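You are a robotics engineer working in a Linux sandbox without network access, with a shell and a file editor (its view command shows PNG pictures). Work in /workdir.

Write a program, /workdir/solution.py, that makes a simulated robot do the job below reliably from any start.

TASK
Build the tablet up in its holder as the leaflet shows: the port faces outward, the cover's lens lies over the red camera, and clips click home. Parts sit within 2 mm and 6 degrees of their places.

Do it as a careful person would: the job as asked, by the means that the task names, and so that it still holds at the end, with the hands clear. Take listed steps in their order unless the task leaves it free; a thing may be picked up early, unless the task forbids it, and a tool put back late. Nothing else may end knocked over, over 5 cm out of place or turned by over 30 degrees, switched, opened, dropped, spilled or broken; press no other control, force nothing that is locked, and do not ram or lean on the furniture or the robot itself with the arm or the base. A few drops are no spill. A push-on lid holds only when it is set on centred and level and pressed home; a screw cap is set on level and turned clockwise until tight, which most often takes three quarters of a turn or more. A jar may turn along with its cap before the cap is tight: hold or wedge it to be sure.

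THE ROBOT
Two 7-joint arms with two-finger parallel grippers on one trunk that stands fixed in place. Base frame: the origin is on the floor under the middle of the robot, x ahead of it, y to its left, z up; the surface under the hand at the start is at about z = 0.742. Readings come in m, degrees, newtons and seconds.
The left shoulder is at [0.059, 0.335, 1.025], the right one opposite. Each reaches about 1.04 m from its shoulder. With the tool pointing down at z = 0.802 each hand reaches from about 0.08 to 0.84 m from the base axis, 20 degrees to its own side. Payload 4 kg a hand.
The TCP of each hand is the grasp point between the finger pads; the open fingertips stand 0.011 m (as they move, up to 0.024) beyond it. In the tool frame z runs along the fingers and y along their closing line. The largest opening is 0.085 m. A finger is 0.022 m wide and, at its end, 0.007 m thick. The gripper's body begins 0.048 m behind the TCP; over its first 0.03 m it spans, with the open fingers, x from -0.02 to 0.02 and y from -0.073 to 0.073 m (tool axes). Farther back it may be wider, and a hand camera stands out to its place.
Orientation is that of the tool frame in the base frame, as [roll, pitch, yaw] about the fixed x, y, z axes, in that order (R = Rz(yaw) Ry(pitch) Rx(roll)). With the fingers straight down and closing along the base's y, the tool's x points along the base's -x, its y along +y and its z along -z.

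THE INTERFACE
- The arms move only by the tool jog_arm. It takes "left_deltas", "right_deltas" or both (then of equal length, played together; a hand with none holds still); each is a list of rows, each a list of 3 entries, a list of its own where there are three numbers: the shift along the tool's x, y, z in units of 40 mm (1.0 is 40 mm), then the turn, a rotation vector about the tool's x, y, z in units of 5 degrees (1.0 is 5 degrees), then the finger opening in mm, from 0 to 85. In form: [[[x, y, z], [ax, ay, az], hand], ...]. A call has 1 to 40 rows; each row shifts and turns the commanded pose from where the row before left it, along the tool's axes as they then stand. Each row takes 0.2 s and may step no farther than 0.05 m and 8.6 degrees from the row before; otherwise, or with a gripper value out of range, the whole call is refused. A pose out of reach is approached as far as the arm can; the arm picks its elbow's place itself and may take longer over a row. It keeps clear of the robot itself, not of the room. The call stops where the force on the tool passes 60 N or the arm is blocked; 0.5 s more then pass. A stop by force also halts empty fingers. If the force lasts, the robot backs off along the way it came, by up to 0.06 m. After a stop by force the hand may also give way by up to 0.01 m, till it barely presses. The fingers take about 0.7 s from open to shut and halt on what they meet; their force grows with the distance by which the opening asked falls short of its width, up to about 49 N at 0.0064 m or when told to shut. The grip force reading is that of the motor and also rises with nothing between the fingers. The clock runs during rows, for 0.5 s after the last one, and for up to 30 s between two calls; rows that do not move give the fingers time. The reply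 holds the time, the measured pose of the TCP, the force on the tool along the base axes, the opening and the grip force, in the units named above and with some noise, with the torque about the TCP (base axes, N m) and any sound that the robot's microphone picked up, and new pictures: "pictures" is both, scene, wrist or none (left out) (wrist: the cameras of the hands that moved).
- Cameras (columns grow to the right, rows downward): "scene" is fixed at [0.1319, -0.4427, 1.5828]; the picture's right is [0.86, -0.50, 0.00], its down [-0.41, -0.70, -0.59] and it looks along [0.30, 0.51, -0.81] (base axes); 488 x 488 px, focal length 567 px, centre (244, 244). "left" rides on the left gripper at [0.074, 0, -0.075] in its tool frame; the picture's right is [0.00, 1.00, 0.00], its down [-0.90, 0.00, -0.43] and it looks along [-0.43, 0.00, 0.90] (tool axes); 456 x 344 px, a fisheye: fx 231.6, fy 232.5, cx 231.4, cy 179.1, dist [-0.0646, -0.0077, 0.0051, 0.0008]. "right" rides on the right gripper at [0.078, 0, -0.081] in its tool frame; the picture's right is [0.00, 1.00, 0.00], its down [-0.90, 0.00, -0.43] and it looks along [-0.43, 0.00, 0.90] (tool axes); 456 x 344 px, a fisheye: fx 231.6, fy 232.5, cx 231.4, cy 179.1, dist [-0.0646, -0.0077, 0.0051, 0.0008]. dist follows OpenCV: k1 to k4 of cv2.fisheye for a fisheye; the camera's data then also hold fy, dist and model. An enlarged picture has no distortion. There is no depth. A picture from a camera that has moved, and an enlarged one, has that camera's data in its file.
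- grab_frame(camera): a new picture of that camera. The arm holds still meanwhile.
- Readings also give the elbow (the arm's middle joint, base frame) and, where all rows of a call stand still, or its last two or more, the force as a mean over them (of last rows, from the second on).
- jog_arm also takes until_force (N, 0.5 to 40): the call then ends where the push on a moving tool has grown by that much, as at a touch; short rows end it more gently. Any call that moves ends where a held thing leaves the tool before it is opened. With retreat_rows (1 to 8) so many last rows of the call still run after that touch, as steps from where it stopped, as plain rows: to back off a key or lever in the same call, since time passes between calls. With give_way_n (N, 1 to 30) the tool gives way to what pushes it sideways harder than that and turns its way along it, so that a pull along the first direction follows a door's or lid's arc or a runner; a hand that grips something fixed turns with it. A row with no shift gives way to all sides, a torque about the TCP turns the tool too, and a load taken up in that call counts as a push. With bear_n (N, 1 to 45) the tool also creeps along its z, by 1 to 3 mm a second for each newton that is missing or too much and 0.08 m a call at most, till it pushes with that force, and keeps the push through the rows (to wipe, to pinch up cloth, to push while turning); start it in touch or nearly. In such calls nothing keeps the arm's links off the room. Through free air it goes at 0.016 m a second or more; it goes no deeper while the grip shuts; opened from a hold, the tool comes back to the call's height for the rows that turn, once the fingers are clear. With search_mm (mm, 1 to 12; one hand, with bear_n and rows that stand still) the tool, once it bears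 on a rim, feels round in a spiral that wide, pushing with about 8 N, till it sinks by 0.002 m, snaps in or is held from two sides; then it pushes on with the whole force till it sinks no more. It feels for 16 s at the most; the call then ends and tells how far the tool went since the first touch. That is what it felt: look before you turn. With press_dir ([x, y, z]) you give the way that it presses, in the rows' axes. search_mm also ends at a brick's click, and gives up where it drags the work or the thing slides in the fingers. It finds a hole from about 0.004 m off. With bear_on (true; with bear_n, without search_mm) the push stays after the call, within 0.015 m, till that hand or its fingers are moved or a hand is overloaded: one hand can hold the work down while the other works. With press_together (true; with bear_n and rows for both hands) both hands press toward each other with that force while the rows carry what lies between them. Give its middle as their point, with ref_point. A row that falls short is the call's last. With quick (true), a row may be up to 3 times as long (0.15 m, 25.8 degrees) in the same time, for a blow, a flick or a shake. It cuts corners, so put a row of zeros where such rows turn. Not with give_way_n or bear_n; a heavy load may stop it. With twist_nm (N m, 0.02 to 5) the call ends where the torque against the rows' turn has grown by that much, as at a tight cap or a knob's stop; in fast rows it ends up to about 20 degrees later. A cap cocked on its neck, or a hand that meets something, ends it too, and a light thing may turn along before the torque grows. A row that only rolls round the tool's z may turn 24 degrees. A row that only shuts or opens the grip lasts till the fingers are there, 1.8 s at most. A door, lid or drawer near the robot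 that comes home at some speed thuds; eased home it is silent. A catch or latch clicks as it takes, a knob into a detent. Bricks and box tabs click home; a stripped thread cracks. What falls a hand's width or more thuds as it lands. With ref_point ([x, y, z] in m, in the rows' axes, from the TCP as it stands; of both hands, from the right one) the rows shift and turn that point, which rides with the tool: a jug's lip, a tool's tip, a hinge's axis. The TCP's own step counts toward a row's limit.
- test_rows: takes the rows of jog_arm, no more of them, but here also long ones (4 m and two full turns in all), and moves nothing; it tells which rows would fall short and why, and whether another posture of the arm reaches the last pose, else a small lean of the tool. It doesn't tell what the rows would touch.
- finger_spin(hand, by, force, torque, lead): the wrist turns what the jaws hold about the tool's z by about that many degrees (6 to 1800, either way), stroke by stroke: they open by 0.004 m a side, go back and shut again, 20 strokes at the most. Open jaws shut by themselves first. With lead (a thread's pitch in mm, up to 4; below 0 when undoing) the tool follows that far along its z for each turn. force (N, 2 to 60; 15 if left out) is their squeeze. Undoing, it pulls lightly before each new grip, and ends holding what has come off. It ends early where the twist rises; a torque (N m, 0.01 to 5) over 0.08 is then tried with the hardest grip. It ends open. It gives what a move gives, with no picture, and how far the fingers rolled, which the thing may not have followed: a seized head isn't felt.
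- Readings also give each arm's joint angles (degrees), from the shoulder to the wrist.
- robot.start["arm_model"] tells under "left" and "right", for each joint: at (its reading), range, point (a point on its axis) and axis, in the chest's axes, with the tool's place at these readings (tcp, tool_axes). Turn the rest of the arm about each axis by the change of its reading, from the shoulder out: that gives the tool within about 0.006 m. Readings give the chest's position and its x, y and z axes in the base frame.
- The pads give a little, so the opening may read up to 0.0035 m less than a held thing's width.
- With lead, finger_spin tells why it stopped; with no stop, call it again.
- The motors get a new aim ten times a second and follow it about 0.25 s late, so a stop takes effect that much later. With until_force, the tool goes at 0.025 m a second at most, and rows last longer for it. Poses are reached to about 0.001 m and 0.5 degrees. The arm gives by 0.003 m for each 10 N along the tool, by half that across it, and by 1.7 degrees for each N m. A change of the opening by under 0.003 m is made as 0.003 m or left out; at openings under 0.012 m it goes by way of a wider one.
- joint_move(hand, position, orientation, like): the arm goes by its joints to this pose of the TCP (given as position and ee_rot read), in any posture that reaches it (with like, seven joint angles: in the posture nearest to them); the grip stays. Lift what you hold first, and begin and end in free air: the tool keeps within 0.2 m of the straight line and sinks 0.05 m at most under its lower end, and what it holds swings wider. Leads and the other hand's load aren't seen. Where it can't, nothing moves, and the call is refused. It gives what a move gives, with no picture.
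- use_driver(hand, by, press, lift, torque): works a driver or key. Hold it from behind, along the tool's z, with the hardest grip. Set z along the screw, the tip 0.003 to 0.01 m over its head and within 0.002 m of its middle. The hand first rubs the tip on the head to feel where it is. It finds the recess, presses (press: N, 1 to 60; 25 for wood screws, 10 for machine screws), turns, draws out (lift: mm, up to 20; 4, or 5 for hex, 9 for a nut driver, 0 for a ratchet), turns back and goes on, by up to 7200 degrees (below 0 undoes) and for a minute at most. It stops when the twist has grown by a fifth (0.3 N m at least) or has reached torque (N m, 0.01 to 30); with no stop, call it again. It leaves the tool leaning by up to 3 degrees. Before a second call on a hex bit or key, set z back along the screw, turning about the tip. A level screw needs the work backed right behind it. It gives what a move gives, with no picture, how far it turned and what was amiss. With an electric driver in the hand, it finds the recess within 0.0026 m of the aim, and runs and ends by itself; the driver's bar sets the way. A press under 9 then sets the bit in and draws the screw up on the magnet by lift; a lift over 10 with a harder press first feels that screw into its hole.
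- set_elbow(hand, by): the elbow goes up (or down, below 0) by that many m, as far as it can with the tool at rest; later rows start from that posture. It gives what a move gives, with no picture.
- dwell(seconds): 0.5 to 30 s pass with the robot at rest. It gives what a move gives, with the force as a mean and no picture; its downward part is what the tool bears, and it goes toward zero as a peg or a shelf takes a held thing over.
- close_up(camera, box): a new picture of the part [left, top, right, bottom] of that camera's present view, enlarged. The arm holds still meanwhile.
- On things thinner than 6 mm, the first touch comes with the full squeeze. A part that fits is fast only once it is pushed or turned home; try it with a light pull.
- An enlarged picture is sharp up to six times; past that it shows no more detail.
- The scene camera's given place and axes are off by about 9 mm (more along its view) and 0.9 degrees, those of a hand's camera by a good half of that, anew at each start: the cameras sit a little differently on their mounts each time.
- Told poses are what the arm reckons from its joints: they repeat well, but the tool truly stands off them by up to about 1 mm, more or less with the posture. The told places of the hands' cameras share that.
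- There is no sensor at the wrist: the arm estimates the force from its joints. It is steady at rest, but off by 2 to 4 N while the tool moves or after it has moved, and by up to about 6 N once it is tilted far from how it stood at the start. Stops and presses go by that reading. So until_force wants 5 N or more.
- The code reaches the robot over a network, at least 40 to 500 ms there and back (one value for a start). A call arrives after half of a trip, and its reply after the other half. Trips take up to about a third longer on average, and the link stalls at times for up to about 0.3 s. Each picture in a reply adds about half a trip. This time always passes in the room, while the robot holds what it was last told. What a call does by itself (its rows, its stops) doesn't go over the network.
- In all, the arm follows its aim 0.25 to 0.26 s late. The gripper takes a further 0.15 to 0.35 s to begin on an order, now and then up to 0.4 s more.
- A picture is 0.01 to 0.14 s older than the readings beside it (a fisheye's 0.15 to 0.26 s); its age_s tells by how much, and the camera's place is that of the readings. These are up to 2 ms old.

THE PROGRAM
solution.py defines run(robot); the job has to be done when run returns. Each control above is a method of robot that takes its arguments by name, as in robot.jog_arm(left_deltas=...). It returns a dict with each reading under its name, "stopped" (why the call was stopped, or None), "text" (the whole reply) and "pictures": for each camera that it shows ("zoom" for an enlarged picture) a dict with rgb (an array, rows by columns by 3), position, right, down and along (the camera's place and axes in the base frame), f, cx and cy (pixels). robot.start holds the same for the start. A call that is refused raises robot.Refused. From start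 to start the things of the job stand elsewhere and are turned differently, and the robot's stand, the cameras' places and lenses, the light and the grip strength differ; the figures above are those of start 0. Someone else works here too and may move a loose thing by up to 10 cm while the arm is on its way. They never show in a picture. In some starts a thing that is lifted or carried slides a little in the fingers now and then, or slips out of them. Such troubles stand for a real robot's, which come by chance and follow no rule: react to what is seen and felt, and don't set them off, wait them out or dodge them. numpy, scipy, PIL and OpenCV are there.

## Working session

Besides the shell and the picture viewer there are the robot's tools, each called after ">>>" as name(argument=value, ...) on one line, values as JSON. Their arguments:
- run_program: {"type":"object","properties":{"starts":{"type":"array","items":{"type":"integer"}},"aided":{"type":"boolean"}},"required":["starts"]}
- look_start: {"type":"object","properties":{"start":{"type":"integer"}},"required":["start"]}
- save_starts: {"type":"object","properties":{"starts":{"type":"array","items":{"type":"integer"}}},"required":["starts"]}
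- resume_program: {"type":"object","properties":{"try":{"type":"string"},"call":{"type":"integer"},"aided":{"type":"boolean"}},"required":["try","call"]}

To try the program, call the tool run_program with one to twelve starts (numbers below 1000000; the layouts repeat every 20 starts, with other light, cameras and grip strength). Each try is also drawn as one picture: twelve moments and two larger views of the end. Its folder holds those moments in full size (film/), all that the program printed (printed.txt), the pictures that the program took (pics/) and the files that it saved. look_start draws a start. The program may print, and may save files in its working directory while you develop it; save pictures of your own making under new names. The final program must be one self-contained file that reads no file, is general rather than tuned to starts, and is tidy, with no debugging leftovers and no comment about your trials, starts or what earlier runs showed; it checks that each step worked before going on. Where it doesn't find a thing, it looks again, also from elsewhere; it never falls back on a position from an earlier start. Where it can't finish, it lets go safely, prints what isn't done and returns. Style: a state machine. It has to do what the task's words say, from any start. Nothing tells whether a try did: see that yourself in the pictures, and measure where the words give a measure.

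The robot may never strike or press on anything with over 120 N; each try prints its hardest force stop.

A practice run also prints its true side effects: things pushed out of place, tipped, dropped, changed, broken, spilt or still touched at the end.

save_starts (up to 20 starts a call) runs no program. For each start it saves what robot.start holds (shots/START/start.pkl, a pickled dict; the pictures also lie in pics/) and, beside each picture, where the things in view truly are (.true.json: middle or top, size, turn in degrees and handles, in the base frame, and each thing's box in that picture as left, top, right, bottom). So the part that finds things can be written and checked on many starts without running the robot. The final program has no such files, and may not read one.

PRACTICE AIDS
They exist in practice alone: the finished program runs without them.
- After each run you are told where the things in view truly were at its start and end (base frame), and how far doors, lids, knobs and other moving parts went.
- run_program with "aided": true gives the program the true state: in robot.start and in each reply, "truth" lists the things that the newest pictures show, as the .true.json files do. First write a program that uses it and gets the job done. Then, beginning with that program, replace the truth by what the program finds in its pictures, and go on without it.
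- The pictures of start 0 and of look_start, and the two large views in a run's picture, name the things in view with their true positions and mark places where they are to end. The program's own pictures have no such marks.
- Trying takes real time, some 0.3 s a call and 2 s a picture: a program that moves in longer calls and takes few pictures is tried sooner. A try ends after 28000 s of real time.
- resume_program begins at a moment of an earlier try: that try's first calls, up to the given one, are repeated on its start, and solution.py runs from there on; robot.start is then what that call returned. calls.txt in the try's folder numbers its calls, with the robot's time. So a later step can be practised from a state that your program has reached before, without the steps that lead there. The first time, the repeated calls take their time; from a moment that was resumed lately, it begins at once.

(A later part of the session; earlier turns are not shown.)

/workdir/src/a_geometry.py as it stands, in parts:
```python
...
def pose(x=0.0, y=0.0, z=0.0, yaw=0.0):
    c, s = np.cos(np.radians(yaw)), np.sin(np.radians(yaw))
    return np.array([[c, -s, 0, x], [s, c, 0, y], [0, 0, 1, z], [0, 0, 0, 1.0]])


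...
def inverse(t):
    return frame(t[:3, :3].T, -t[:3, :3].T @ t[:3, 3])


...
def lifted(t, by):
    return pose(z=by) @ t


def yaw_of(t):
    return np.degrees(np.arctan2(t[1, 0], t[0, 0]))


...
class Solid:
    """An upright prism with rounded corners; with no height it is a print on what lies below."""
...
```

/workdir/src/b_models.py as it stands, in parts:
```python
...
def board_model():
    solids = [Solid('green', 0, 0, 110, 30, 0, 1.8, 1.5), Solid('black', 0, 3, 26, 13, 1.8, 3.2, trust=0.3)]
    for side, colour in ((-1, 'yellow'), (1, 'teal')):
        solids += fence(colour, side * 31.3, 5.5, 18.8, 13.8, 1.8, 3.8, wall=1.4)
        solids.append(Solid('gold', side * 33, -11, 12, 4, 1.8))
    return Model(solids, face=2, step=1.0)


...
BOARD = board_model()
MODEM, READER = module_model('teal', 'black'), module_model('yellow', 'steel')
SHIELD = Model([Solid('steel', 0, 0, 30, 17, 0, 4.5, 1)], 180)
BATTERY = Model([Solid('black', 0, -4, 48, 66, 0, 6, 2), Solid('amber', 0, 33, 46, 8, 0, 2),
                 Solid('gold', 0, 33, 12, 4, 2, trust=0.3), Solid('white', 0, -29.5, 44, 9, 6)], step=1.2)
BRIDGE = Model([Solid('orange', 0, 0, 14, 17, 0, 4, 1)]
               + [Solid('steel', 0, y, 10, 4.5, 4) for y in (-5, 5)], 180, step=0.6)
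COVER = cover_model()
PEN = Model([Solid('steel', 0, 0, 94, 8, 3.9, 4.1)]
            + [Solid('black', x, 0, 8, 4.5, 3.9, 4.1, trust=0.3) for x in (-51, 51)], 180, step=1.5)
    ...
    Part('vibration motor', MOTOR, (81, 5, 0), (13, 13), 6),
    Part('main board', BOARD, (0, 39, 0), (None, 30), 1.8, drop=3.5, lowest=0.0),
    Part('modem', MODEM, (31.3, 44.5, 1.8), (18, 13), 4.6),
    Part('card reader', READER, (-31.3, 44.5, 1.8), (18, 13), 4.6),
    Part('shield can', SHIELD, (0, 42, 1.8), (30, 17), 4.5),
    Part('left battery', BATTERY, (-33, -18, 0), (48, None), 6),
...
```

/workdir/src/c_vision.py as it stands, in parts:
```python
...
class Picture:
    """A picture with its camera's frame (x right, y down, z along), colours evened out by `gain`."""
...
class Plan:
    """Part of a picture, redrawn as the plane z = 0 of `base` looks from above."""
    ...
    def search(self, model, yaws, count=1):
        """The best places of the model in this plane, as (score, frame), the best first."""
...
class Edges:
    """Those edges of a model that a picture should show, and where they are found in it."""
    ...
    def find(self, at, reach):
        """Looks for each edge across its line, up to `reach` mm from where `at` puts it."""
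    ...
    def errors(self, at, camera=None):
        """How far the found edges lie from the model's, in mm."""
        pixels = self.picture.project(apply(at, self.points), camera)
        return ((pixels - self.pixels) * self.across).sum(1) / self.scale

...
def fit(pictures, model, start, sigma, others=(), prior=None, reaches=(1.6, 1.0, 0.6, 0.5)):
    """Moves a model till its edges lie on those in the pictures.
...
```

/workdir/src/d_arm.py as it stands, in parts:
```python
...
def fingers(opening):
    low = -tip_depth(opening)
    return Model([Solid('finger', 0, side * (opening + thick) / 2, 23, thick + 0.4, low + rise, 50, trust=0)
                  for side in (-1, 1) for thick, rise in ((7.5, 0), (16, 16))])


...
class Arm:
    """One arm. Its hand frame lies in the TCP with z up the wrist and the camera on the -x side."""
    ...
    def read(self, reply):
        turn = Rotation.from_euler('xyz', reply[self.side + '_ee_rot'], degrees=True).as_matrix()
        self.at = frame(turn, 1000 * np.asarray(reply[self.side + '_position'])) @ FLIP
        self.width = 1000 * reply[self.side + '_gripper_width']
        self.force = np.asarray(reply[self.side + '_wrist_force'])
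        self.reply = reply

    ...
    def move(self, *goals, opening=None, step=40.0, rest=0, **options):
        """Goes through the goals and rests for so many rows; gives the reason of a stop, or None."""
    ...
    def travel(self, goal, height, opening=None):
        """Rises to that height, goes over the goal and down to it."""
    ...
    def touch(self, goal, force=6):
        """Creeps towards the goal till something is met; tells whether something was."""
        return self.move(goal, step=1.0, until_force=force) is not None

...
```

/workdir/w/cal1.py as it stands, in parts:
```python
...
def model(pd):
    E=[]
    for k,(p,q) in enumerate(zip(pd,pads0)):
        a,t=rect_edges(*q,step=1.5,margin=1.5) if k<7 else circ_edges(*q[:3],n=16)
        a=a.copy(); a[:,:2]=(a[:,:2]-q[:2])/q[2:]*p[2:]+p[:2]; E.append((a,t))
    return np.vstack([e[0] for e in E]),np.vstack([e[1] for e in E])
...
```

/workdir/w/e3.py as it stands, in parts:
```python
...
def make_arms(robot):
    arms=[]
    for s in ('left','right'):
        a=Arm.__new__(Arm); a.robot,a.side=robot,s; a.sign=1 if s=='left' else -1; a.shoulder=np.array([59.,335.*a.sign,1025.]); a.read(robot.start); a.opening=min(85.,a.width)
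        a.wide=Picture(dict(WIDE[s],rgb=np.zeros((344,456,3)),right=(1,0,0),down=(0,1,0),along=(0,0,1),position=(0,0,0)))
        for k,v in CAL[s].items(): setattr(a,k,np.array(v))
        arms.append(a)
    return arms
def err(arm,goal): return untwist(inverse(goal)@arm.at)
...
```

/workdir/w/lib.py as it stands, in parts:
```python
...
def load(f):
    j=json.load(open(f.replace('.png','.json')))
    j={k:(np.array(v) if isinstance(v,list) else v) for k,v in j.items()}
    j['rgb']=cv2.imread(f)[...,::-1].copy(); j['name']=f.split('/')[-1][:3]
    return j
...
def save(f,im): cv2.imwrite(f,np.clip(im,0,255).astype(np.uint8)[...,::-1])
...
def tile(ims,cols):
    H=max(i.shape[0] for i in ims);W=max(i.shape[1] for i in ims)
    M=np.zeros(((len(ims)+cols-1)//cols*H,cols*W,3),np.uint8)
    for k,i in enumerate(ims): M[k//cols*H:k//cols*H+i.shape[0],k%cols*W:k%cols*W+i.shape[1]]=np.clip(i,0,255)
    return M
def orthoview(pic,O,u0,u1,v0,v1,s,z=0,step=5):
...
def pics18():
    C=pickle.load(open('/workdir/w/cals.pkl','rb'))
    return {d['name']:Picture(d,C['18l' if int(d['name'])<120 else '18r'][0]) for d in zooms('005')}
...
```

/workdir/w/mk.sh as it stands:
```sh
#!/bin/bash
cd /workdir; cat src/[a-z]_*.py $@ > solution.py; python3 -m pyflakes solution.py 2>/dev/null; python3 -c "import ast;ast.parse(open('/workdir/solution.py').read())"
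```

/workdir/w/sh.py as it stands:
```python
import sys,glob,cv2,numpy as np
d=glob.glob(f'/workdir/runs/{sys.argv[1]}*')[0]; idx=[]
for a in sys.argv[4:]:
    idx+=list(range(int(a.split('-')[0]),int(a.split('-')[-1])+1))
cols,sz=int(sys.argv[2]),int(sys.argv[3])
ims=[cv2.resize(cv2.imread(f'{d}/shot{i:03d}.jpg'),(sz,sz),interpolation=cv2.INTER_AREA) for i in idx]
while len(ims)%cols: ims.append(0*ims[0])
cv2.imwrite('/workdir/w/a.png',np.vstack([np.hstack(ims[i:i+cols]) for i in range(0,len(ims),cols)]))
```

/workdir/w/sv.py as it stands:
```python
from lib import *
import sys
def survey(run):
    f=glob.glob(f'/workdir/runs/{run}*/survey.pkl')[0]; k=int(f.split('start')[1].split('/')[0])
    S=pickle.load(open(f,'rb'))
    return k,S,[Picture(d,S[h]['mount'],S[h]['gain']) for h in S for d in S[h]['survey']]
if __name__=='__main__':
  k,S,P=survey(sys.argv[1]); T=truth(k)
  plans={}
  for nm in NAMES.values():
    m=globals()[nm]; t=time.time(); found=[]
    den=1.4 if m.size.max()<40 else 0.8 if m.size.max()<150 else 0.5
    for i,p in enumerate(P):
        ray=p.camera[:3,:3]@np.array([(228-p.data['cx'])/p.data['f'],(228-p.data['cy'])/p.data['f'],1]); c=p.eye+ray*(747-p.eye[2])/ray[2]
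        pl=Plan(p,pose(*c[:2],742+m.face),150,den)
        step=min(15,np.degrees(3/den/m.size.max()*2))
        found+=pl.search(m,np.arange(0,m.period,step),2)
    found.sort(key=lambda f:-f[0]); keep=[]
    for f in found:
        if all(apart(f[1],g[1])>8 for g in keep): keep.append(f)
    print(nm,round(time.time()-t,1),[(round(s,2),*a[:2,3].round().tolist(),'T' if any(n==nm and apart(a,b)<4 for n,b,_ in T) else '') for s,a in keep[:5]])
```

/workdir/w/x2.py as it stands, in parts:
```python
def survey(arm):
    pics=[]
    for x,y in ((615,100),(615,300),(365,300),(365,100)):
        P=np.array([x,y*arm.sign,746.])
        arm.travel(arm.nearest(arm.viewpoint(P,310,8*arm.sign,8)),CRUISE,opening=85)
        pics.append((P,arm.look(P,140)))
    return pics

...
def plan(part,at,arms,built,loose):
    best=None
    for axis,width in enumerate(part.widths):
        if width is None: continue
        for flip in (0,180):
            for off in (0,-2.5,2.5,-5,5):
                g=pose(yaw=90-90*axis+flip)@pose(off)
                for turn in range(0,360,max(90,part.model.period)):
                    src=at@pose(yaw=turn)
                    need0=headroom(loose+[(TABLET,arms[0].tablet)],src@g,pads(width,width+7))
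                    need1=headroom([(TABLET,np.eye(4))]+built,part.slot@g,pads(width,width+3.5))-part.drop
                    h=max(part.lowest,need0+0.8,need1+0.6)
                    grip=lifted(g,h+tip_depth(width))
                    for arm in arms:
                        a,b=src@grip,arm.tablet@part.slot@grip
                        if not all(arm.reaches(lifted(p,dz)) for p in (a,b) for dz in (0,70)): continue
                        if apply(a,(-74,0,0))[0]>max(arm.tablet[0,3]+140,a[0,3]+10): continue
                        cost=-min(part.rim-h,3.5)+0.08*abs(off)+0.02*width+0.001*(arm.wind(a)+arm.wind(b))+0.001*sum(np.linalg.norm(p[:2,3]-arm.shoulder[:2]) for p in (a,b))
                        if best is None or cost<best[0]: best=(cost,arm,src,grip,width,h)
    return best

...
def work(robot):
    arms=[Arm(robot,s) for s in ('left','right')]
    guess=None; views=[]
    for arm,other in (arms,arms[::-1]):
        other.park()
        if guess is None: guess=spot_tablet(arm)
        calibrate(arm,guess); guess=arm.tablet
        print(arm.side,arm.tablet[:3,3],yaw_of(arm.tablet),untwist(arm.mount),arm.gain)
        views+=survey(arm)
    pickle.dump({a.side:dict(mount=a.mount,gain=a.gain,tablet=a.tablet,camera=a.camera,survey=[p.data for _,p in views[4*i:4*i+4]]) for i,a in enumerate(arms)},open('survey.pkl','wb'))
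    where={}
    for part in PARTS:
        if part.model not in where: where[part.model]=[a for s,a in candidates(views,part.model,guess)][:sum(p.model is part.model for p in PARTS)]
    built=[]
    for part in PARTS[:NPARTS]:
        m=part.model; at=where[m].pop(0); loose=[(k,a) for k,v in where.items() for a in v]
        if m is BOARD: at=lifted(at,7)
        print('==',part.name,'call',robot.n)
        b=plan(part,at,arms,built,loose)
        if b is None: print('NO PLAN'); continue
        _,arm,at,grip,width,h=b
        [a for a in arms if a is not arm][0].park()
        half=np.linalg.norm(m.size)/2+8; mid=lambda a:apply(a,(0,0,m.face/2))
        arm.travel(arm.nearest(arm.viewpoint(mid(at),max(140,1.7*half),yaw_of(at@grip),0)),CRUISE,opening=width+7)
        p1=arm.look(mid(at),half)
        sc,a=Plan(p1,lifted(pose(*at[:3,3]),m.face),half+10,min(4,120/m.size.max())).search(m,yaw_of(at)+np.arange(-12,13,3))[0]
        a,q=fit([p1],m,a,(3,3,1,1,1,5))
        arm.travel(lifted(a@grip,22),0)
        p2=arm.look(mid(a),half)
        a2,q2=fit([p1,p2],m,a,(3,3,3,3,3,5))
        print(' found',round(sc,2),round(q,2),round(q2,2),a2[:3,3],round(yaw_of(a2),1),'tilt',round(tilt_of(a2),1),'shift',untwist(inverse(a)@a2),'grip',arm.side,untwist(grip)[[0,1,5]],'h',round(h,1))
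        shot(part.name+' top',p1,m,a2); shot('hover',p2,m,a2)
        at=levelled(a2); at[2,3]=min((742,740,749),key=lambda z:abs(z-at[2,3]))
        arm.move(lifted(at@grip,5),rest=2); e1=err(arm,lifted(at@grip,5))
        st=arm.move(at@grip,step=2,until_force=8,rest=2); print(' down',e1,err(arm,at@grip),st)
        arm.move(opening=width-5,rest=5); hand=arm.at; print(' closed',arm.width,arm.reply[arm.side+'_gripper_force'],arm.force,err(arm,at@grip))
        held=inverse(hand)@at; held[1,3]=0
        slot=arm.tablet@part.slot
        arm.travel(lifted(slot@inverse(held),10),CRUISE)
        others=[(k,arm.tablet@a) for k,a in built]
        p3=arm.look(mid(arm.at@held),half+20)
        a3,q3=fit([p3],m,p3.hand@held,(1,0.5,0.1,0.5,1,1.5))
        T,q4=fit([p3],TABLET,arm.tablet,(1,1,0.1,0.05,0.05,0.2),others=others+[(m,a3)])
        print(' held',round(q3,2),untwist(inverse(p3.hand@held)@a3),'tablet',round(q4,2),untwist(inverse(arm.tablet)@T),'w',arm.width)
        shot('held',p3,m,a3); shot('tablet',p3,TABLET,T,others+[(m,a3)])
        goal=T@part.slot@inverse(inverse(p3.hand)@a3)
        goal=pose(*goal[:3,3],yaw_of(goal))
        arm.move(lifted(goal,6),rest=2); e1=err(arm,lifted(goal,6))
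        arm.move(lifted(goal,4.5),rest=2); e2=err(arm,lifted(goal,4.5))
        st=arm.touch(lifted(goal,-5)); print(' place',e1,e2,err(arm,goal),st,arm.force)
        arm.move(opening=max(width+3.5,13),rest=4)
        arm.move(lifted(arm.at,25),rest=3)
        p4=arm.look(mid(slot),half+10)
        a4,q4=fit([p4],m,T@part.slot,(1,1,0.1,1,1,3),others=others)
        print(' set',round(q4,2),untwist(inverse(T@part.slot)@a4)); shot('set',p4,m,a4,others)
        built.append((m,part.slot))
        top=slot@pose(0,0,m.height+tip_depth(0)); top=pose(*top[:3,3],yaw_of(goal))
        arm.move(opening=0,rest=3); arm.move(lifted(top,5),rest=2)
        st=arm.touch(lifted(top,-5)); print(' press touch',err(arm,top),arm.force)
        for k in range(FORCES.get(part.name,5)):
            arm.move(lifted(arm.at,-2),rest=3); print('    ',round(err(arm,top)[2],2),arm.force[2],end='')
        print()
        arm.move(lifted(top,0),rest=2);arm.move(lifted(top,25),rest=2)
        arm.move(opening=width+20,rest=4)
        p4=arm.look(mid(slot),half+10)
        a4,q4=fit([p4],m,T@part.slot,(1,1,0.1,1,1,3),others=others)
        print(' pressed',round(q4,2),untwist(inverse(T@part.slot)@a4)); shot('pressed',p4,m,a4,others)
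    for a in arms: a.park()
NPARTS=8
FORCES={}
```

```bash
cd /workdir; python3 - <<'EOF'
s=open('/workdir/src/b_models.py').read()
s=s.replace("Solid('green', 0, 0, 110, 30, 0, 1.8, 1.5), Solid('black', 0, 3, 26, 13, 1.8, 3.2, trust=0.3)","Solid('green', 0, 0, 110, 30, 0, 2, 1.5), Solid('black', 0, 3, 26, 13, 2, 4, trust=0.3)")
s=s.replace("18.8, 13.8, 1.8, 3.8, wall=1.4","18.8, 13.8, 2, 3.5, wall=1.4").replace("12, 4, 1.8))","12, 4, 2))")
s=s.replace("44.5, 1.8)","44.5, 2)").replace("42, 1.8)","42, 2)").replace("(None, 30), 1.8, drop=3.5, lowest=0.0","(None, 30), 2, drop=5, lowest=-1.2")
s=s.replace("(18, 13), 4.6)","(18, 13), 4.6, drop=1)")
open('/workdir/src/b_models.py','w').write(s)
s=open('/workdir/w/x2.py').read()
a=s.index("    arms=[Arm(robot,s)"); b=s.index("    built=[]")
s=s[:a]+'''    arms=make_arms(robot); where={}
    for m,x,y,yaw in ((BOARD,440,-175,-90),(MODEM,262,-56,-10),(READER,493,-95,13),(SHIELD,392,-197,147),(BATTERY,593,-127,162),(BATTERY,688,-230,-96),(BRIDGE,337,-240,-164),(BRIDGE,302,-13,42),(COVER,444,229,4),(PEN,513,342,PENYAW)):
        where.setdefault(m,[]).append(pose(x,y,742,yaw))
'''+s[b:]
s=s.replace("PARTS[:NPARTS]","PARTS[7:]")
s=s.replace("h=max(part.lowest,need0+0.8,need1+0.6)","h=max(part.lowest,need0+0.8,need1+0.6) if part.model is not BOARD else -1.2")
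a=s.index("        for k in range(FORCES"); b=s.index("        arm.move(lifted(top,0),rest=2)")
s=s[:a]+'''        for F in (10,20,30,44):
            arm.move(rest=6,bear_n=F); print('    ',F,round(err(arm,top)[2],2),arm.force[2],end='')
        print()
'''+s[b:]
s=s.replace("arm.move(lifted(top,0),rest=2);arm.move(lifted(top,25),rest=2)","arm.move(lifted(top,40),rest=2)")
s=s.replace("st=arm.touch(lifted(top,-5))","st=arm.touch(lifted(top,-8))").replace("arm.move(opening=0,rest=3); arm.move(lifted(top,5),rest=2)","arm.move(opening=0,rest=3); arm.move(lifted(top,7),rest=2)")
s=s.replace("arm.move(lifted(goal,6),rest=2); e1=err(arm,lifted(goal,6))\n        arm.move(lifted(goal,4.5),rest=2); e2=err(arm,lifted(goal,4.5))","arm.move(lifted(goal,9),rest=2); e1=err(arm,lifted(goal,9))\n        arm.move(lifted(goal,7.5),rest=2); e2=err(arm,lifted(goal,7.5))")
s=s.replace("lifted(slot@inverse(held),10)","lifted(slot@inverse(held),13)")
s=s.replace("arm.travel(lifted(a@grip,22),0)","arm.travel(lifted(a@grip,26),0)")
s=s.replace("arm.move(lifted(arm.at,25),rest=3)","arm.move(lifted(arm.at,30),rest=3)")
import sys; sys.path.insert(0,'/workdir/w')
from sv import *
k,S,P=survey('007')
f=max([Plan(p,pose(513,342,746),80,1).search(PEN,range(0,180,2))[0] for p in P[1:3]],key=lambda f:f[0]); print(f[0],f[1][:3,3],yaw_of(f[1]))
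s+='PENYAW=%f\n'%yaw_of(f[1])
open('/workdir/w/x5.py','w').write(s)
EOF
w/mk.sh w/devtools.py w/e3.py w/x5.py
```

```text
0.7102090120315552 [514.  341.  741.9] 2.0
```

>>> run_program(starts=[3], aided=true)

```text
start 3: the program ran to its end; ended at 483 s after 256 calls; force stops 0; side effects: none; picture: runs/014_start3/film.png
truly, at the start (base frame, m): tablet speaker middle [0.375, -0.083, 0.745], turned -110.0 degrees; tablet speaker middle [0.587, 0.178, 0.745], turned -89.0 degrees; antenna block middle [0.292, 0.172, 0.745], turned 11.0 degrees; vibration motor middle [0.374, -0.149, 0.745], turned -88.0 degrees; charging port board middle [0.42, 0.061, 0.745], turned 128.0 degrees; large camera middle [0.351, 0.001, 0.746], turned 147.0 degrees; small camera middle [0.451, -0.092, 0.745], turned -142.0 degrees; tablet main board middle [0.44, -0.175, 0.751], turned -90.0 degrees; tablet battery middle [0.593, -0.127, 0.745], turned 162.0 degrees; tablet battery middle [0.688, -0.23, 0.743], turned -96.0 degrees; battery bridge middle [0.337, -0.24, 0.744], turned -164.0 degrees; battery bridge middle [0.302, -0.013, 0.744], turned 42.0 degrees; shield can middle [0.392, -0.197, 0.744], turned 147.0 degrees; card reader middle [0.493, -0.095, 0.744], turned 13.0 degrees; modem module middle [0.262, -0.056, 0.742], turned -10.0 degrees; tablet back cover middle [0.444, 0.229, 0.753], turned 4.0 degrees
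truly, at the end (base frame, m): tablet speaker middle [0.375, -0.083, 0.745], turned -110.0 degrees; tablet speaker middle [0.587, 0.178, 0.745], turned -89.0 degrees; antenna block middle [0.292, 0.172, 0.745], turned 11.0 degrees; vibration motor middle [0.374, -0.149, 0.745], turned -88.0 degrees; charging port board middle [0.42, 0.061, 0.745], turned 128.0 degrees; large camera middle [0.351, 0.001, 0.746], turned 147.0 degrees; small camera middle [0.451, -0.092, 0.745], turned -142.0 degrees; tablet main board middle [0.559, 0.04, 0.756], turned -90.0 degrees; tablet battery middle [0.501, 0.073, 0.757], turned -90.0 degrees; tablet battery middle [0.501, 0.007, 0.757], turned -90.0 degrees; battery bridge middle [0.541, 0.073, 0.759], turned -90.0 degrees; battery bridge middle [0.541, 0.007, 0.759], turned 91.0 degrees; shield can middle [0.562, 0.04, 0.759], turned 91.0 degrees; card reader middle [0.564, 0.071, 0.759], turned -91.0 degrees; modem module middle [0.565, 0.009, 0.759], turned -90.0 degrees; tablet back cover middle [0.52, 0.04, 0.768], turned -90.0 degrees
0.2     30 0.68 29.3     44 0.58 44.3
 pressed 0.97 [ 0.13  0.06  0.03 -0.06 -0.15 -0.25]
== right bridge call 178
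 found 0.83 1.0 1.0 [301.43 -13.51 742.86] -138.5 tilt 1.9 shift [ 0.1  -0.13  0.02 -1.86 -0.05 -0.01] grip left [ 0.   2.5 90. ] h 1.2
 down [ 0.03 -0.28  0.37 -0.    0.1   0.03] [-0.77  0.16 -0.13  0.    0.    0.03] None
 closed 14.0 30.6 [1.3 0.5 1.5] [-0.71  0.24 -0.03  0.    0.    0.03]
 held 0.96 [ 0.41  0.68  0.05  0.13  0.28 -0.54] tablet 0.83 [-0.47 -0.08  0.05  0.01 -0.02  0.06] w 14.0
 place [ 0.62 -0.07 -0.38 -0.1   0.   -0.17] [ 0.72  0.02 -0.18 -0.1   0.1   0.33] [-0.18 -0.27  1.72  0.    0.1  -0.17] True [1.3 0.9 1.8]
 set 0.87 [-0.31  0.36  0.04  0.16 -0.13  0.26]
 press touch [ 0.23 -1.23  2.34  0.    0.1  -0.17] [0.8 0.9 3.2]
     10 2.04 9.5   [199] heard: snap
     20 0.74 20.4     30 0.64 30.1     44 0.44 43.3
 pressed 0.96 [ 0.12  0.45  0.03 -0.08 -0.19  0.6 ]
== cover call 204
 found 0.78 0.94 0.95 [444.57 228.86 739.84] 3.3 tilt 0.2 shift [ 0.23  0.04  0.26  0.11 -0.12 -0.04] grip left [0. 0. 0.] h 12
 down [ 0.44  0.11 -0.73  0.5  -0.2   0.2 ] [ 0.13  0.03 -0.03 -0.2   0.1  -0.3 ] None
 closed 28.1 29.6 [0.2 1.2 0.4] [ 0.13  0.03  0.07 -0.2   0.   -0.3 ]
 held 0.84 [-0.06 -0.06  0.2  -0.53 -0.23 -0.31] tablet 0.0 [0. 0. 0. 0. 0. 0.] w 28.1
 place [-0.65  0.39 -0.36 -0.1   0.5   0.45] [ 0.65 -0.3   0.14  0.1  -0.   -0.05] [-0.05 -0.1  -0.36 -0.1   0.   -0.05] True [0.6 0.6 2.1]
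 set 0.59 [ 0.26 -0.05  0.5  -0.84  0.21  0.01]
 press touch [ 0.38  1.15  0.76 -0.1   0.   -0.05] [1.2 0.3 2.6]
     10 0.56 9.4   [225] heard: snap
     20 -0.34 19.7     30 -0.34 30.3     44 -0.34 44.2
 pressed 0.69 [ 0.61  0.75  0.21  0.95  0.73 -0.09]
== pen call 230
 found 0.66 0.7 0.35 [513.87 341.   743.15] 3.1 tilt 1.4 shift [ 0.01  0.6   0.19  1.21  0.5  -0.04] grip left [  0.   0. 180.] h 1.2
 down [-0.    0.5   0.47  0.1   0.1   0.  ] [-0.04 -0.2  -0.23  0.2  -0.3   0.1 ] None
 closed 7.6 44.1 [2.3 1.1 0.6] [ 0.06 -0.21 -0.33  0.2  -0.3   0.  ]
 held 0.69 [-1.01  0.06 -0.    0.01  1.23  0.27] tablet 0.59 [-0.65 -1.99  0.01 -0.01  0.    0.08] w 7.6
   [242] heard: snap
 place [-0.07 -0.1   0.2  -0.2   0.1   0.24] [ 0.93  0.41 -0.3  -0.1   0.1  -0.26] [-0.06 -1.1   2.4   0.3  -0.2  -0.06] True [3.  1.5 0.8]
 set 0.52 [-0.87  1.11 -0.   -0.07  1.69 -0.18]
 press touch [-0.49 -0.75  3.96  0.2  -0.1  -0.06] [0.4 1.  1.5]
     10 3.66 9.3     20 3.26 20.1     30 3.16 29.6     44 3.06 44.1
 pressed 0.29 [-0.26 -0.05 -0.   -0.05  0.9   2.66]
```

```bash
cd /workdir; head -c 5000 runs/014_start3/printed.txt
```

```text
== main board call 0
 found 0.52 0.79 0.78 [ 440.19 -175.02  749.33] -89.9 tilt 0.3 shift [ 0.1   0.04  0.13 -0.21  0.17 -0.  ] grip right [0. 0. 0.] h -1.2
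 down [-0.02  0.01 -0.08  0.1  -0.4  -0.25] [-0.02  0.31 -0.08 -0.1   0.1   0.25] None
 closed 30.4 29.1 [ 2.  -2.1 -0.9] [-0.12  0.41  0.12 -0.    0.1   0.25]
 held 0.44 [ 0.81 -0.01  0.04  0.22 -2.37  0.5 ] tablet 0.79 [-0.26 -0.15  0.13 -0.   -0.02  0.01] w 30.4
 place [ 0.33  0.27  0.17 -0.    0.1   0.07] [-0.37 -0.13 -0.33 -0.    0.1   0.07] [-0.28  0.47  3.87  0.2   0.1  -0.13] True [ 0.5 -0.5 -2.3]
 set 0.78 [-0.23  0.22  0.06  0.43 -0.51 -0.4 ]
 press touch [-0.65  0.21  0.4  -0.1   0.   -0.23] [ 0.2 -0.8  0. ]
     10 0.1 10.2     20 -0.1 20.4     30 -0.2 29.7     44 -0.3 45.0
 pressed 0.76 [-0.5   0.88  0.06  0.15 -0.48 -0.16]
== modem call 26
 found 0.8 1.0 0.98 [261.44 -56.46 740.44] -10.5 tilt 2.1 shift [-0.07  0.07  0.07  0.26  1.   -0.07] grip right [0. 0. 0.] h 1.2
 down [-0.54  0.47  0.26 -0.    0.3   0.33] [ 0.73  0.2   0.56  0.3  -0.1  -0.17] stopped in row 5 (right hand): the force on the tool changed by as much as was asked; the commanded pose now lies on the row's line, as far along as the tool got
 closed 12.8 33.9 [-0.1 -1.6  1.2] [ 0.6   0.37  0.66  0.3  -0.1  -0.17]
 held 1.0 [ 0.91 -0.51  0.02  0.08  0.06 -0.28] tablet 0.81 [-0.27  0.22  0.06  0.01 -0.03 -0.18] w 12.8
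 place [-0.26 -0.09  0.01  0.3   0.1  -0.21] [-0.16  0.11  0.11 -0.2  -0.1   0.29] [-0.26  0.61  1.61  0.1   0.    0.29] True [ 0.3 -0.8 -1.2]
 set 0.99 [ 0.65 -0.21  0.02  0.54  0.43  0.13]
 press touch [-0.15  0.53  2.08 -0.3  -0.1   0.29] [-0.6 -1.   1.4]
     10 1.68 9.9   [46] heard: snap
     20 0.38 19.8     30 0.28 29.2     44 -0.02 44.3
 pressed 1.0 [-0.77  1.06  0.05 -1.02 -0.33 -0.45]
== card reader call 51
 found 0.88 1.0 1.0 [492.58 -95.86 742.35] 13.2 tilt 2.2 shift [-0.23 -0.13  0.05 -0.96  2.85  0.12] grip right [0. 0. 0.] h 1.2
 down [-0.18  0.01 -0.34  0.    0.    0.1 ] [ 0.09 -0.16 -0.24  0.    0.    0.1 ] None
 closed 12.8 28.3 [ 1.9 -2.7 -0.1] [-0.24  0.64  0.06  0.    0.    0.1 ]
 held 0.94 [ 0.87 -0.46  0.03  0.05 -0.14  0.02] tablet 0.31 [-0.87  0.58  0.01  0.   -0.   -0.02] w 12.8
 place [ 0.44 -0.38  0.09  0.    0.1  -0.03] [-0.16  0.12  0.39  0.    0.1  -0.03] [-0.26  0.52  1.59  0.    0.1  -0.03] True [ 0.  -2.9  0.3]
 set 0.99 [ 0.69  0.9   0.05 -0.75 -0.06 -0.03]
 press touch [ 0.05  0.3   1.98  0.1  -0.3  -0.03] [-0.2 -2.6 -0.6]
     10 1.58 9.9     20 1.28 20.3   [72] heard: snap
     30 0.38 30.5     44 0.28 43.9
 pressed 1.0 [ 0.34  0.61  0.03 -0.27  0.52 -0.78]
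== shield can call 76
 found 0.82 0.77 0.92 [ 391.73 -197.64  740.83] -33.3 tilt 2.6 shift [ 0.09  0.01  1.57 -1.21  0.7  -0.13] grip right [0. 0. 0.] h 1.2
 down [-0.13 -0.4   0.72 -0.3  -0.2   0.11] [ 0.67  0.01  0.62 -0.   -0.    0.11] None
 closed 17.3 30.1 [ 0.8 -0.4  3.3] [ 0.18  0.04  0.92 -0.   -0.    0.01]
 held 0.96 [ 1.07 -0.44  0.02 -0.37 -0.82 -1.17] tablet 0.69 [-0.52  0.43  0.03  0.01 -0.04  0.02] w 17.3
 place [ 0.33  0.02  0.14  0.   -0.1   0.13] [-0.48 -0.26 -0.26  0.   -0.1   0.13] [-0.27  0.24 -0.26  0.   -0.1   0.13] True [ 0.3 -0.6  1.1]
 set 0.99 [-0.44  0.28  0.07 -0.82  0.09  1.17]
 press touch [-0.15  0.02  1.7   0.1  -0.   -0.37] [-0.1 -0.6  0.1]
     10 1.4 9.7     20 1.2 20.2     30 1.0 30.8   [98] heard: snap
     44 -0.1 43.8
 pressed 1.0 [-0.15 -0.02  0.01 -0.26  1.26  0.56]
== left battery call 101
 found 0.72 0.95 0.82 [ 593.41 -127.26  741.61] 162.0 tilt 1.0 shift [ 0.01  0.06  0.1  -0.8   0.01 -0.06] grip right [ 0.  0. 90.] h 1.2
 down [ 0.05  0.63 -0.93 -0.2  -0.    0.06] [ 0.68 -0.01  0.97 -0.2  -0.    0.06] None
 closed 48.099999999999994 29.1 [ 1.1 -2.2  2.8] [ 0.58  0.28  1.27 -0.2   0.1   0.16]
 held 0.75 [ 0.53 -0.36 -0.1  -0.78  0.26  0.19] tablet 0.63 [-0.61 -0.    0.08 -0.02 -0.06 -0.02] w 48.099999999999994
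 place [ 0.17 -0.13 -0.28  0.    0.1  -0.13] [ 0.07 -0.03 -0.28 -0.1   0.1  -0.13] [ 0.57 -0.43 -0.28 -0.1  -0.    0.37] True [ 0.4 -1.3 -0.2]
 set 0.75 [-0.09  0.08 -0.06 -0.29 -0.29  0.11]
 press touch [ 0.4   0.23 -0.22  0.   -0.   -0.23] [ 0.8 -1.  -1.4]
     10 -0.32 9.1     20 -0.42 20.3     30 -0.42 30.0     44 -0.42 44.4
 pressed 0.78 [-0.21  0.37 -0.05  0.04 -0.41 -0.02]
== right battery call 127
 found 0.67 0.8 0.78 [ 688.22 -230.75  739.42] -96.4 tilt 1.3 shift [ 0.04 -0.   -0.15 -0.93 -0.26  0.09] grip right [ 0.  0. 90.] h 1.2
 down [-0.15  0.34 -0.13 -0.2   0.3   0.08] [ 0.6  -0.08  0.37  0.1  -0.2   0.08] None
 closed 48.099999999999994 31.8 [ 0.4 -0.5 -0.3] [ 0.59  0.02  0.47  0.1  -0.2  -0.42]
 held 0.65 [0.45 0.48 0.04 0.43 0.33 0.01] tablet 0.65 [-0.55  0.34  0.09 -0.02  0.02  0.05] w 48.099999999999994
 place [ 0.38 -0.83 -0.17 -0.2   0.1   0.01] [-0.02  0.26 -0.07  0.3   0.3   0.01] [-0.22  0.06  0.03  0.1  -0.1   0.11] True [ 0.5 -1.5  0. ]
 set 0.78 [-0.21 -0.45 -0.06 -0.21 -0.35 -0.26]
 press touch [ 0.53  0.13 -0.02 -0.   -0.    0.11] [ 0.9 -1.3  0.1]
     10 -0.12 10.4     20 -0.12 19.2     30 -0
```

```bash
cd /workdir; tail -c +5000 runs/014_start3/printed.txt | head -12; python3 w/sh.py 014 4 380 2 4 48-50 52-59
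```

```text
0.22 29.6     44 -0.22 43.4
 pressed 0.78 [-0.41  0.03 -0.06 -0.09 -0.45 -0.24]
== left bridge call 153
 found 0.82 1.0 0.95 [ 336.42 -239.95  742.79] -164.3 tilt 1.7 shift [ 0.14 -0.1   0.14 -1.43 -0.76  0.01] grip right [ 0.   2.5 90. ] h 1.2
 down [ 0.08  0.5  -0.53  0.1  -0.3   0.15] [ 0.5   0.49  0.27 -0.    0.2   0.15] None
 closed 14.0 33.0 [-0.2 -1.2 -0.6] [ 0.52  0.58  0.37 -0.    0.2   0.15]
 held 0.99 [ 0.45  0.97  0.05  0.19  0.26 -0.01] tablet 0.84 [-0.72  0.05  0.05  0.02  0.02 -0.06] w 14.0
 place [ 0.78  0.39  0.06  0.    0.2  -0.07] [-0.62 -0.11 -0.04  0.    0.2  -0.07] [ 0.18  0.09  1.36 -0.3  -0.4  -0.08] True [ 0.9 -0.9  2.6]
 set 0.99 [-0.18  0.68  0.04  0.32 -0.5   0.09]
   [171] heard: snap
 press touch [-0.5   0.34  1.68  0.    0.2  -0.07] [ 1.2 -2.1 -1.9]
     10 0.98 9.8     20 0.78 20.2     30 0.68 29.3     44 0.58 44.3
```

View /workdir/w/a.png

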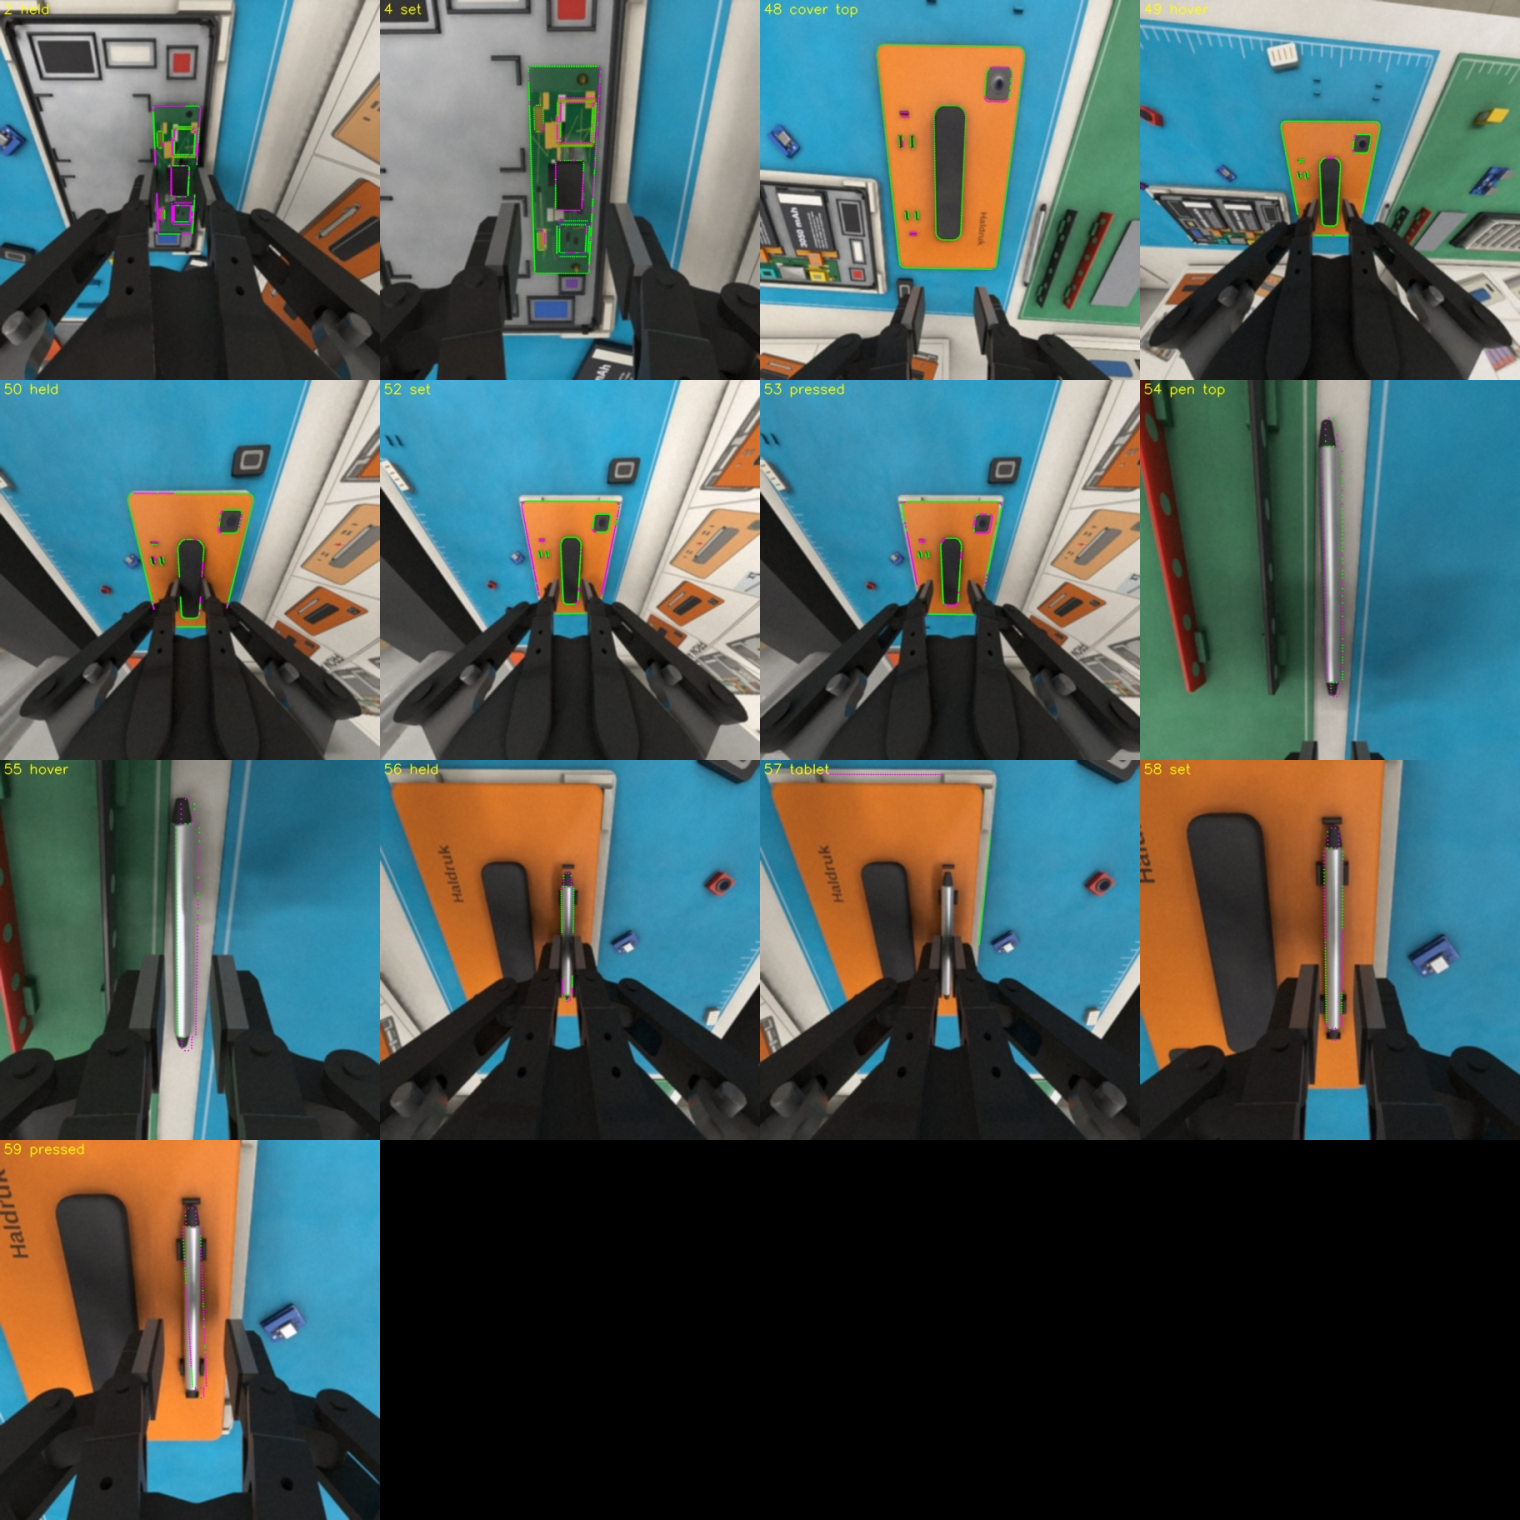

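```bash
cd /workdir; cat >> w/lib.py <<'EOF'
def shots(run):
    out=pickle.load(open(glob.glob(f'/workdir/runs/{run}*/shots.pkl')[0],'rb'))
    for i,s in enumerate(out):
        p=Picture(dict(s['data'],rgb=cv2.imdecode(s['png'],1)[...,::-1]),gain=s['gain']); p.camera=s['camera']; p.hand=s['hand']; p.width=s['width']
        if s['hand'] is not None: p.blockers=[(fingers(s['width']),s['hand'])]
        s['pic']=p; s['m']=globals().get(s['model']); s['o']=[(globals()[n],a) for n,a in s['others'] if n in globals()]; s['i']=i
    return out
EOF
cat > w/dims.py <<'EOF'
from lib import *
import sys
def dims(model,views):
    "views: (pic, at, others)"
    E=[]
    for p,at,o in views:
        at,q=fit([p],model,at,(3,3,.01,.01,.01,3),others=o)
        e=Edges(p,model,at,o); e.find(at,0.8)
        own=np.array([model.owners[np.flatnonzero((abs(model.points-q).sum(1)<1e-9))[0]] for q in e.points])
        E.append((e,at,own,e.points.copy()))
    n=len(model.solids); mid=np.array([s.middle for s in model.solids]); tops=np.array([s.top for s in model.solids])
    def res(x):
        d=x[:6*n].reshape(n,6); r=[]
        for k,(e,at,own,pts) in enumerate(E):
            D=d[own]; sg=np.sign(pts[:,:2]-mid[own])
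            top=abs(pts[:,2]-tops[own])<1e-6
            e.points=pts+np.c_[D[:,:2]+e.normals[:,:2]*D[:,2:4]/2,np.where(top,D[:,4],D[:,5])]
            v=x[6*n+3*k:6*n+3*k+3]
            er=e.errors(at@pose(v[0],v[1],0,v[2])); r.append(np.sign(er)*.2*np.sqrt(np.log1p((er/.2)**2))*np.sqrt(e.weight)/.3)
        return np.concatenate(r+[x[:6*n]/1.0,d[0,[0,1,5]]/.01])
    x=least_squares(res,np.zeros(6*n+3*len(E)),max_nfev=15).x
    for s,d in zip(model.solids,x[:6*n].reshape(n,6)):
        print('   %-7s'%s.colour,'mid',s.middle+d[:2],'size',2*s.half+d[2:4],'z %.2f %.2f'%(s.bottom+d[5],s.top+d[4]),'  delta',d.round(1))
if __name__=='__main__':
  S=shots('009')[:42]+shots('014')
  for nm in sys.argv[1:]:
    m=globals()[nm]; V=[]
    for s in S:
        if s['model']==nm and (s['tag'].endswith('top') or s['tag']=='hover'):
            a=s['at']; z={'PORT':742,'SHIELD':742,'COVER':742,'PEN':740}.get(nm,min((742,740,749),key=lambda z:abs(z-a[2,3])))
            V.append((s['pic'],pose(*a[:2,3],z,yaw_of(a)),[]))
    print(nm,len(V)); dims(m,V)
EOF
cd w; python3 dims.py SPEAKER ANTENNA MOTOR PORT LARGE_CAMERA SMALL_CAMERA MODEM READER SHIELD BRIDGE BATTERY BOARD COVER
```

```text
SPEAKER 4
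   black   mid [ 0. -0.] size [22.06 36.09] z 0.00 6.30   delta [ 0.  -0.   0.1  0.1 -0.7  0. ]
   steel   mid [-0.02  0.01] size [14.15 22.24] z 7.00 6.79   delta [-0.   0.   0.2  0.2 -0.2 -0. ]
   black   mid [-0.02 -0.  ] size [ 8.97 16.97] z 7.02 6.86   delta [-0.  -0.  -0.  -0.  -0.2 -0. ]
ANTENNA 2
   white   mid [-0.  0.] size [12.3  28.45] z 0.00 5.28   delta [-0.   0.   0.3  0.5 -0.7  0. ]
   gold    mid [ 0.   -9.16] size [7.   1.61] z 6.00 5.72   delta [ 0.  -0.2 -0.   0.  -0.3  0. ]
   gold    mid [ 0.   -3.06] size [7.   1.62] z 6.00 5.76   delta [ 0.  -0.1 -0.   0.  -0.3 -0. ]
   gold    mid [0.   3.03] size [7.   1.62] z 6.00 5.80   delta [ 0.   0.   0.   0.  -0.2 -0. ]
   gold    mid [0.   9.13] size [7.   1.62] z 6.00 5.81   delta [ 0.   0.1 -0.   0.  -0.2 -0. ]
MOTOR 2
   gold    mid [ 0. -0.] size [13.19 12.59] z -0.00 6.74   delta [ 0.  -0.   0.2 -0.4  0.7 -0. ]
   steel   mid [-0.11  0.19] size [7.34 7.36] z 6.00 6.55   delta [-0.1  0.2  0.3  0.4  0.5 -0. ]
PORT 2
   blue    mid [0. 0.] size [17.6  23.75] z -0.00 1.29   delta [ 0.   0.  -0.4 -0.3 -1.7 -0. ]
   blue    mid [-6.  0.] size [ 5. 22.] z 3.00 6.00   delta [ 0.  0. -0.  0.  0.  0.]
   steel   mid [ 4.08 -0.02] size [8.67 8.69] z 3.32 7.61   delta [-0.6 -0.  -0.6 -0.3  1.4  0.3]
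LARGE_CAMERA 2
   red     mid [ 0. -0.] size [15.06 15.08] z 0.00 5.59   delta [ 0.  -0.   0.1  0.1 -0.9  0. ]
   black   mid [0. 0.] size [11.4  11.48] z 6.53 7.11   delta [ 0.   0.   0.   0.1 -0.9  0. ]
   navy    mid [-0.01  0.01] size [7.35 7.36] z 8.00 7.72   delta [-0.   0.  -0.  -0.  -0.3 -0. ]
SMALL_CAMERA 2
   purple  mid [-0.  0.] size [11.07 11.04] z 0.00 5.05   delta [-0.   0.   0.1  0.  -0.5  0. ]
   black   mid [-0.   -0.01] size [8.42 8.35] z 5.82 6.59   delta [-0.  -0.   0.  -0.1 -0.4  0.3]
   navy    mid [0. 0.] size [5.41 5.38] z 7.00 6.88   delta [ 0.   0.   0.  -0.  -0.1  0. ]
MODEM 2
   teal    mid [-0.  0.] size [18.06 13.05] z 0.00 4.24   delta [-0.   0.   0.1  0.  -0.4  0. ]
   black   mid [ 0.09 -0.01] size [10.03  5.99] z 4.60 4.79   delta [ 0.1 -0.   0.  -0.   0.2  0. ]
READER 2
   yellow  mid [-0. -0.] size [18.11 13.12] z 0.00 4.08   delta [-0.  -0.   0.1  0.1 -0.5  0. ]
   steel   mid [0. 0.] size [10.09  6.06] z 4.60 4.66   delta [ 0.   0.   0.1  0.1  0.  -0. ]
SHIELD 2
   steel   mid [-0. -0.] size [29.42 16.76] z -0.00 4.57   delta [-0.  -0.  -0.6 -0.2  0.1 -0. ]
BRIDGE 4
   orange  mid [ 0. -0.] size [14.2  17.28] z 0.00 3.16   delta [ 0.  -0.   0.2  0.3 -0.8  0. ]
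   steel   mid [-0.   -5.04] size [10.1   4.56] z 4.00 3.84   delta [-0.  -0.   0.1  0.1 -0.2 -0. ]
   steel   mid [-0.    5.04] size [10.1   4.56] z 4.00 3.83   delta [-0.   0.   0.1  0.1 -0.2 -0. ]
BATTERY 4
   black   mid [ 0. -4.] size [48.02 66.13] z 0.00 5.00   delta [ 0.  -0.   0.   0.1 -1.   0. ]
   amber   mid [-0.05 33.29] size [48.05  8.15] z -0.00 1.59   delta [-0.1  0.3  2.1  0.2 -0.4 -0. ]
   gold    mid [-0.02 33.02] size [12.05  4.13] z 2.00 2.17   delta [-0.   0.   0.   0.1  0.1 -0. ]
   white   mid [ -0.01 -29.17] size [44.27  9.14] z 6.00 5.69   delta [-0.   0.3  0.3  0.1 -0.3 -0. ]
BOARD 2
   green   mid [0. 0.] size [111.2   30.24] z 0.00 1.01   delta [ 0.   0.   1.2  0.2 -1.   0. ]
   black   mid [-0.08  3.1 ] size [26.45 13.44] z 1.85 2.75   delta [-0.1  0.1  0.4  0.4 -1.3 -0.2]
   yellow  mid [-41.52   5.49] size [ 1.18 16.6 ] z 0.78 2.24   delta [-0.1 -0.  -0.2 -0.  -1.3 -1.2]
   yellow  mid [-21.33   5.5 ] size [ 0.92 16.6 ] z 2.41 3.21   delta [-0.1  0.  -0.5  0.  -0.3  0.4]
   yellow  mid [-31.29  -2.34] size [21.6   1.07] z 1.97 3.40   delta [ 0.  -0.2  0.  -0.3 -0.1 -0. ]
   yellow  mid [-31.32  12.81] size [21.6   1.39] z 2.58 3.23   delta [-0.  -0.3  0.  -0.  -0.3  0.6]
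   gold    mid [-33.33 -11.02] size [12.23  4.15] z 2.00 1.77   delta [-0.3 -0.   0.2  0.2 -0.2 -0. ]
   teal    mid [20.67  5.5 ] size [ 1.24 16.6 ] z 2.16 3.45   delta [-0.5  0.  -0.2 -0.  -0.1  0.2]
   teal    mid [41.08  5.5 ] size [ 1.01 16.6 ] z 1.73 3.44   delta [-0.3 -0.  -0.4  0.  -0.1 -0.3]
   teal    mid [31.28 -2.16] size [21.6   1.28] z 2.12 3.70   delta [-0.  -0.1  0.  -0.1  0.2  0.1]
   teal    mid [31.29 13.25] size [21.6   1.18] z 2.47 3.17   delta [-0.   0.2 -0.  -0.2 -0.3  0.5]
   gold    mid [ 33.12 -10.73] size [12.25  4.93] z 2.00 1.89   delta [ 0.1  0.3  0.2  0.9 -0.1 -0. ]
COVER 2
   orange  mid [ 0. -0.] size [204.36 124.14] z -0.00 7.78   delta [ 0.  -0.  -0.6 -0.9 -1.2 -0. ]
   black   mid [ 0.01 -0.08] size [119.6   27.77] z 9.27 20.27   delta [ 0.  -0.1 -0.4 -0.2 -1.7  0.3]
   black   mid [-77.87  41.82] size [21.5  21.81] z 9.53 9.66   delta [ 0.1 -0.2 -0.5 -0.2 -0.3  0.5]
   black   mid [-35.02 -36.06] size [9.71 2.51] z 8.88 13.59   delta [-0.   0.4 -0.3  0.  -0.4 -0.1]
   black   mid [-35.02 -47.41] size [9.76 2.24] z 8.96 13.42   delta [-0.   0.1 -0.2 -0.3 -0.6 -0. ]
   black   mid [-56.44 -42.  ] size [2.4 9. ] z 8.90 13.01   delta [-0.4 -0.   0.4 -0.   0.  -0.1]
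   black   mid [ 34.77 -36.05] size [9.66 2.41] z 9.01 13.86   delta [-0.2  0.4 -0.3 -0.1 -0.1  0. ]
   black   mid [ 34.83 -47.37] size [9.65 2.27] z 9.08 13.84   delta [-0.2  0.1 -0.4 -0.2 -0.2  0.1]
   black   mid [ 56.33 -42.  ] size [2.16 9.  ] z 9.00 13.09   delta [ 0.3 -0.   0.2 -0.   0.1  0. ]
```

```bash
cd /workdir/w; cat > t1.py <<'EOF'
from lib import *
S=shots('014'); A=shots('009')
ims=[]
for i in (54,55,56,58):
    s=S[i]; ims.append(orthoview(s['pic'],s['at'],-60,60,-9,9,12,z=4,step=5))
P=pics18()
im=tile(ims,1)
s=A[30]; a=pose(*s['at'][:2,3],742,yaw_of(s['at']))
o=[orthoview(s['pic'],a,-12,12,-15,15,15,z=z,step=3) for s in (A[30],A[31]) for z in (1.6,6)]
save('a.png',np.vstack([im,tile(o,4)]))
EOF
python3 t1.py
```

```text
(no output)
```

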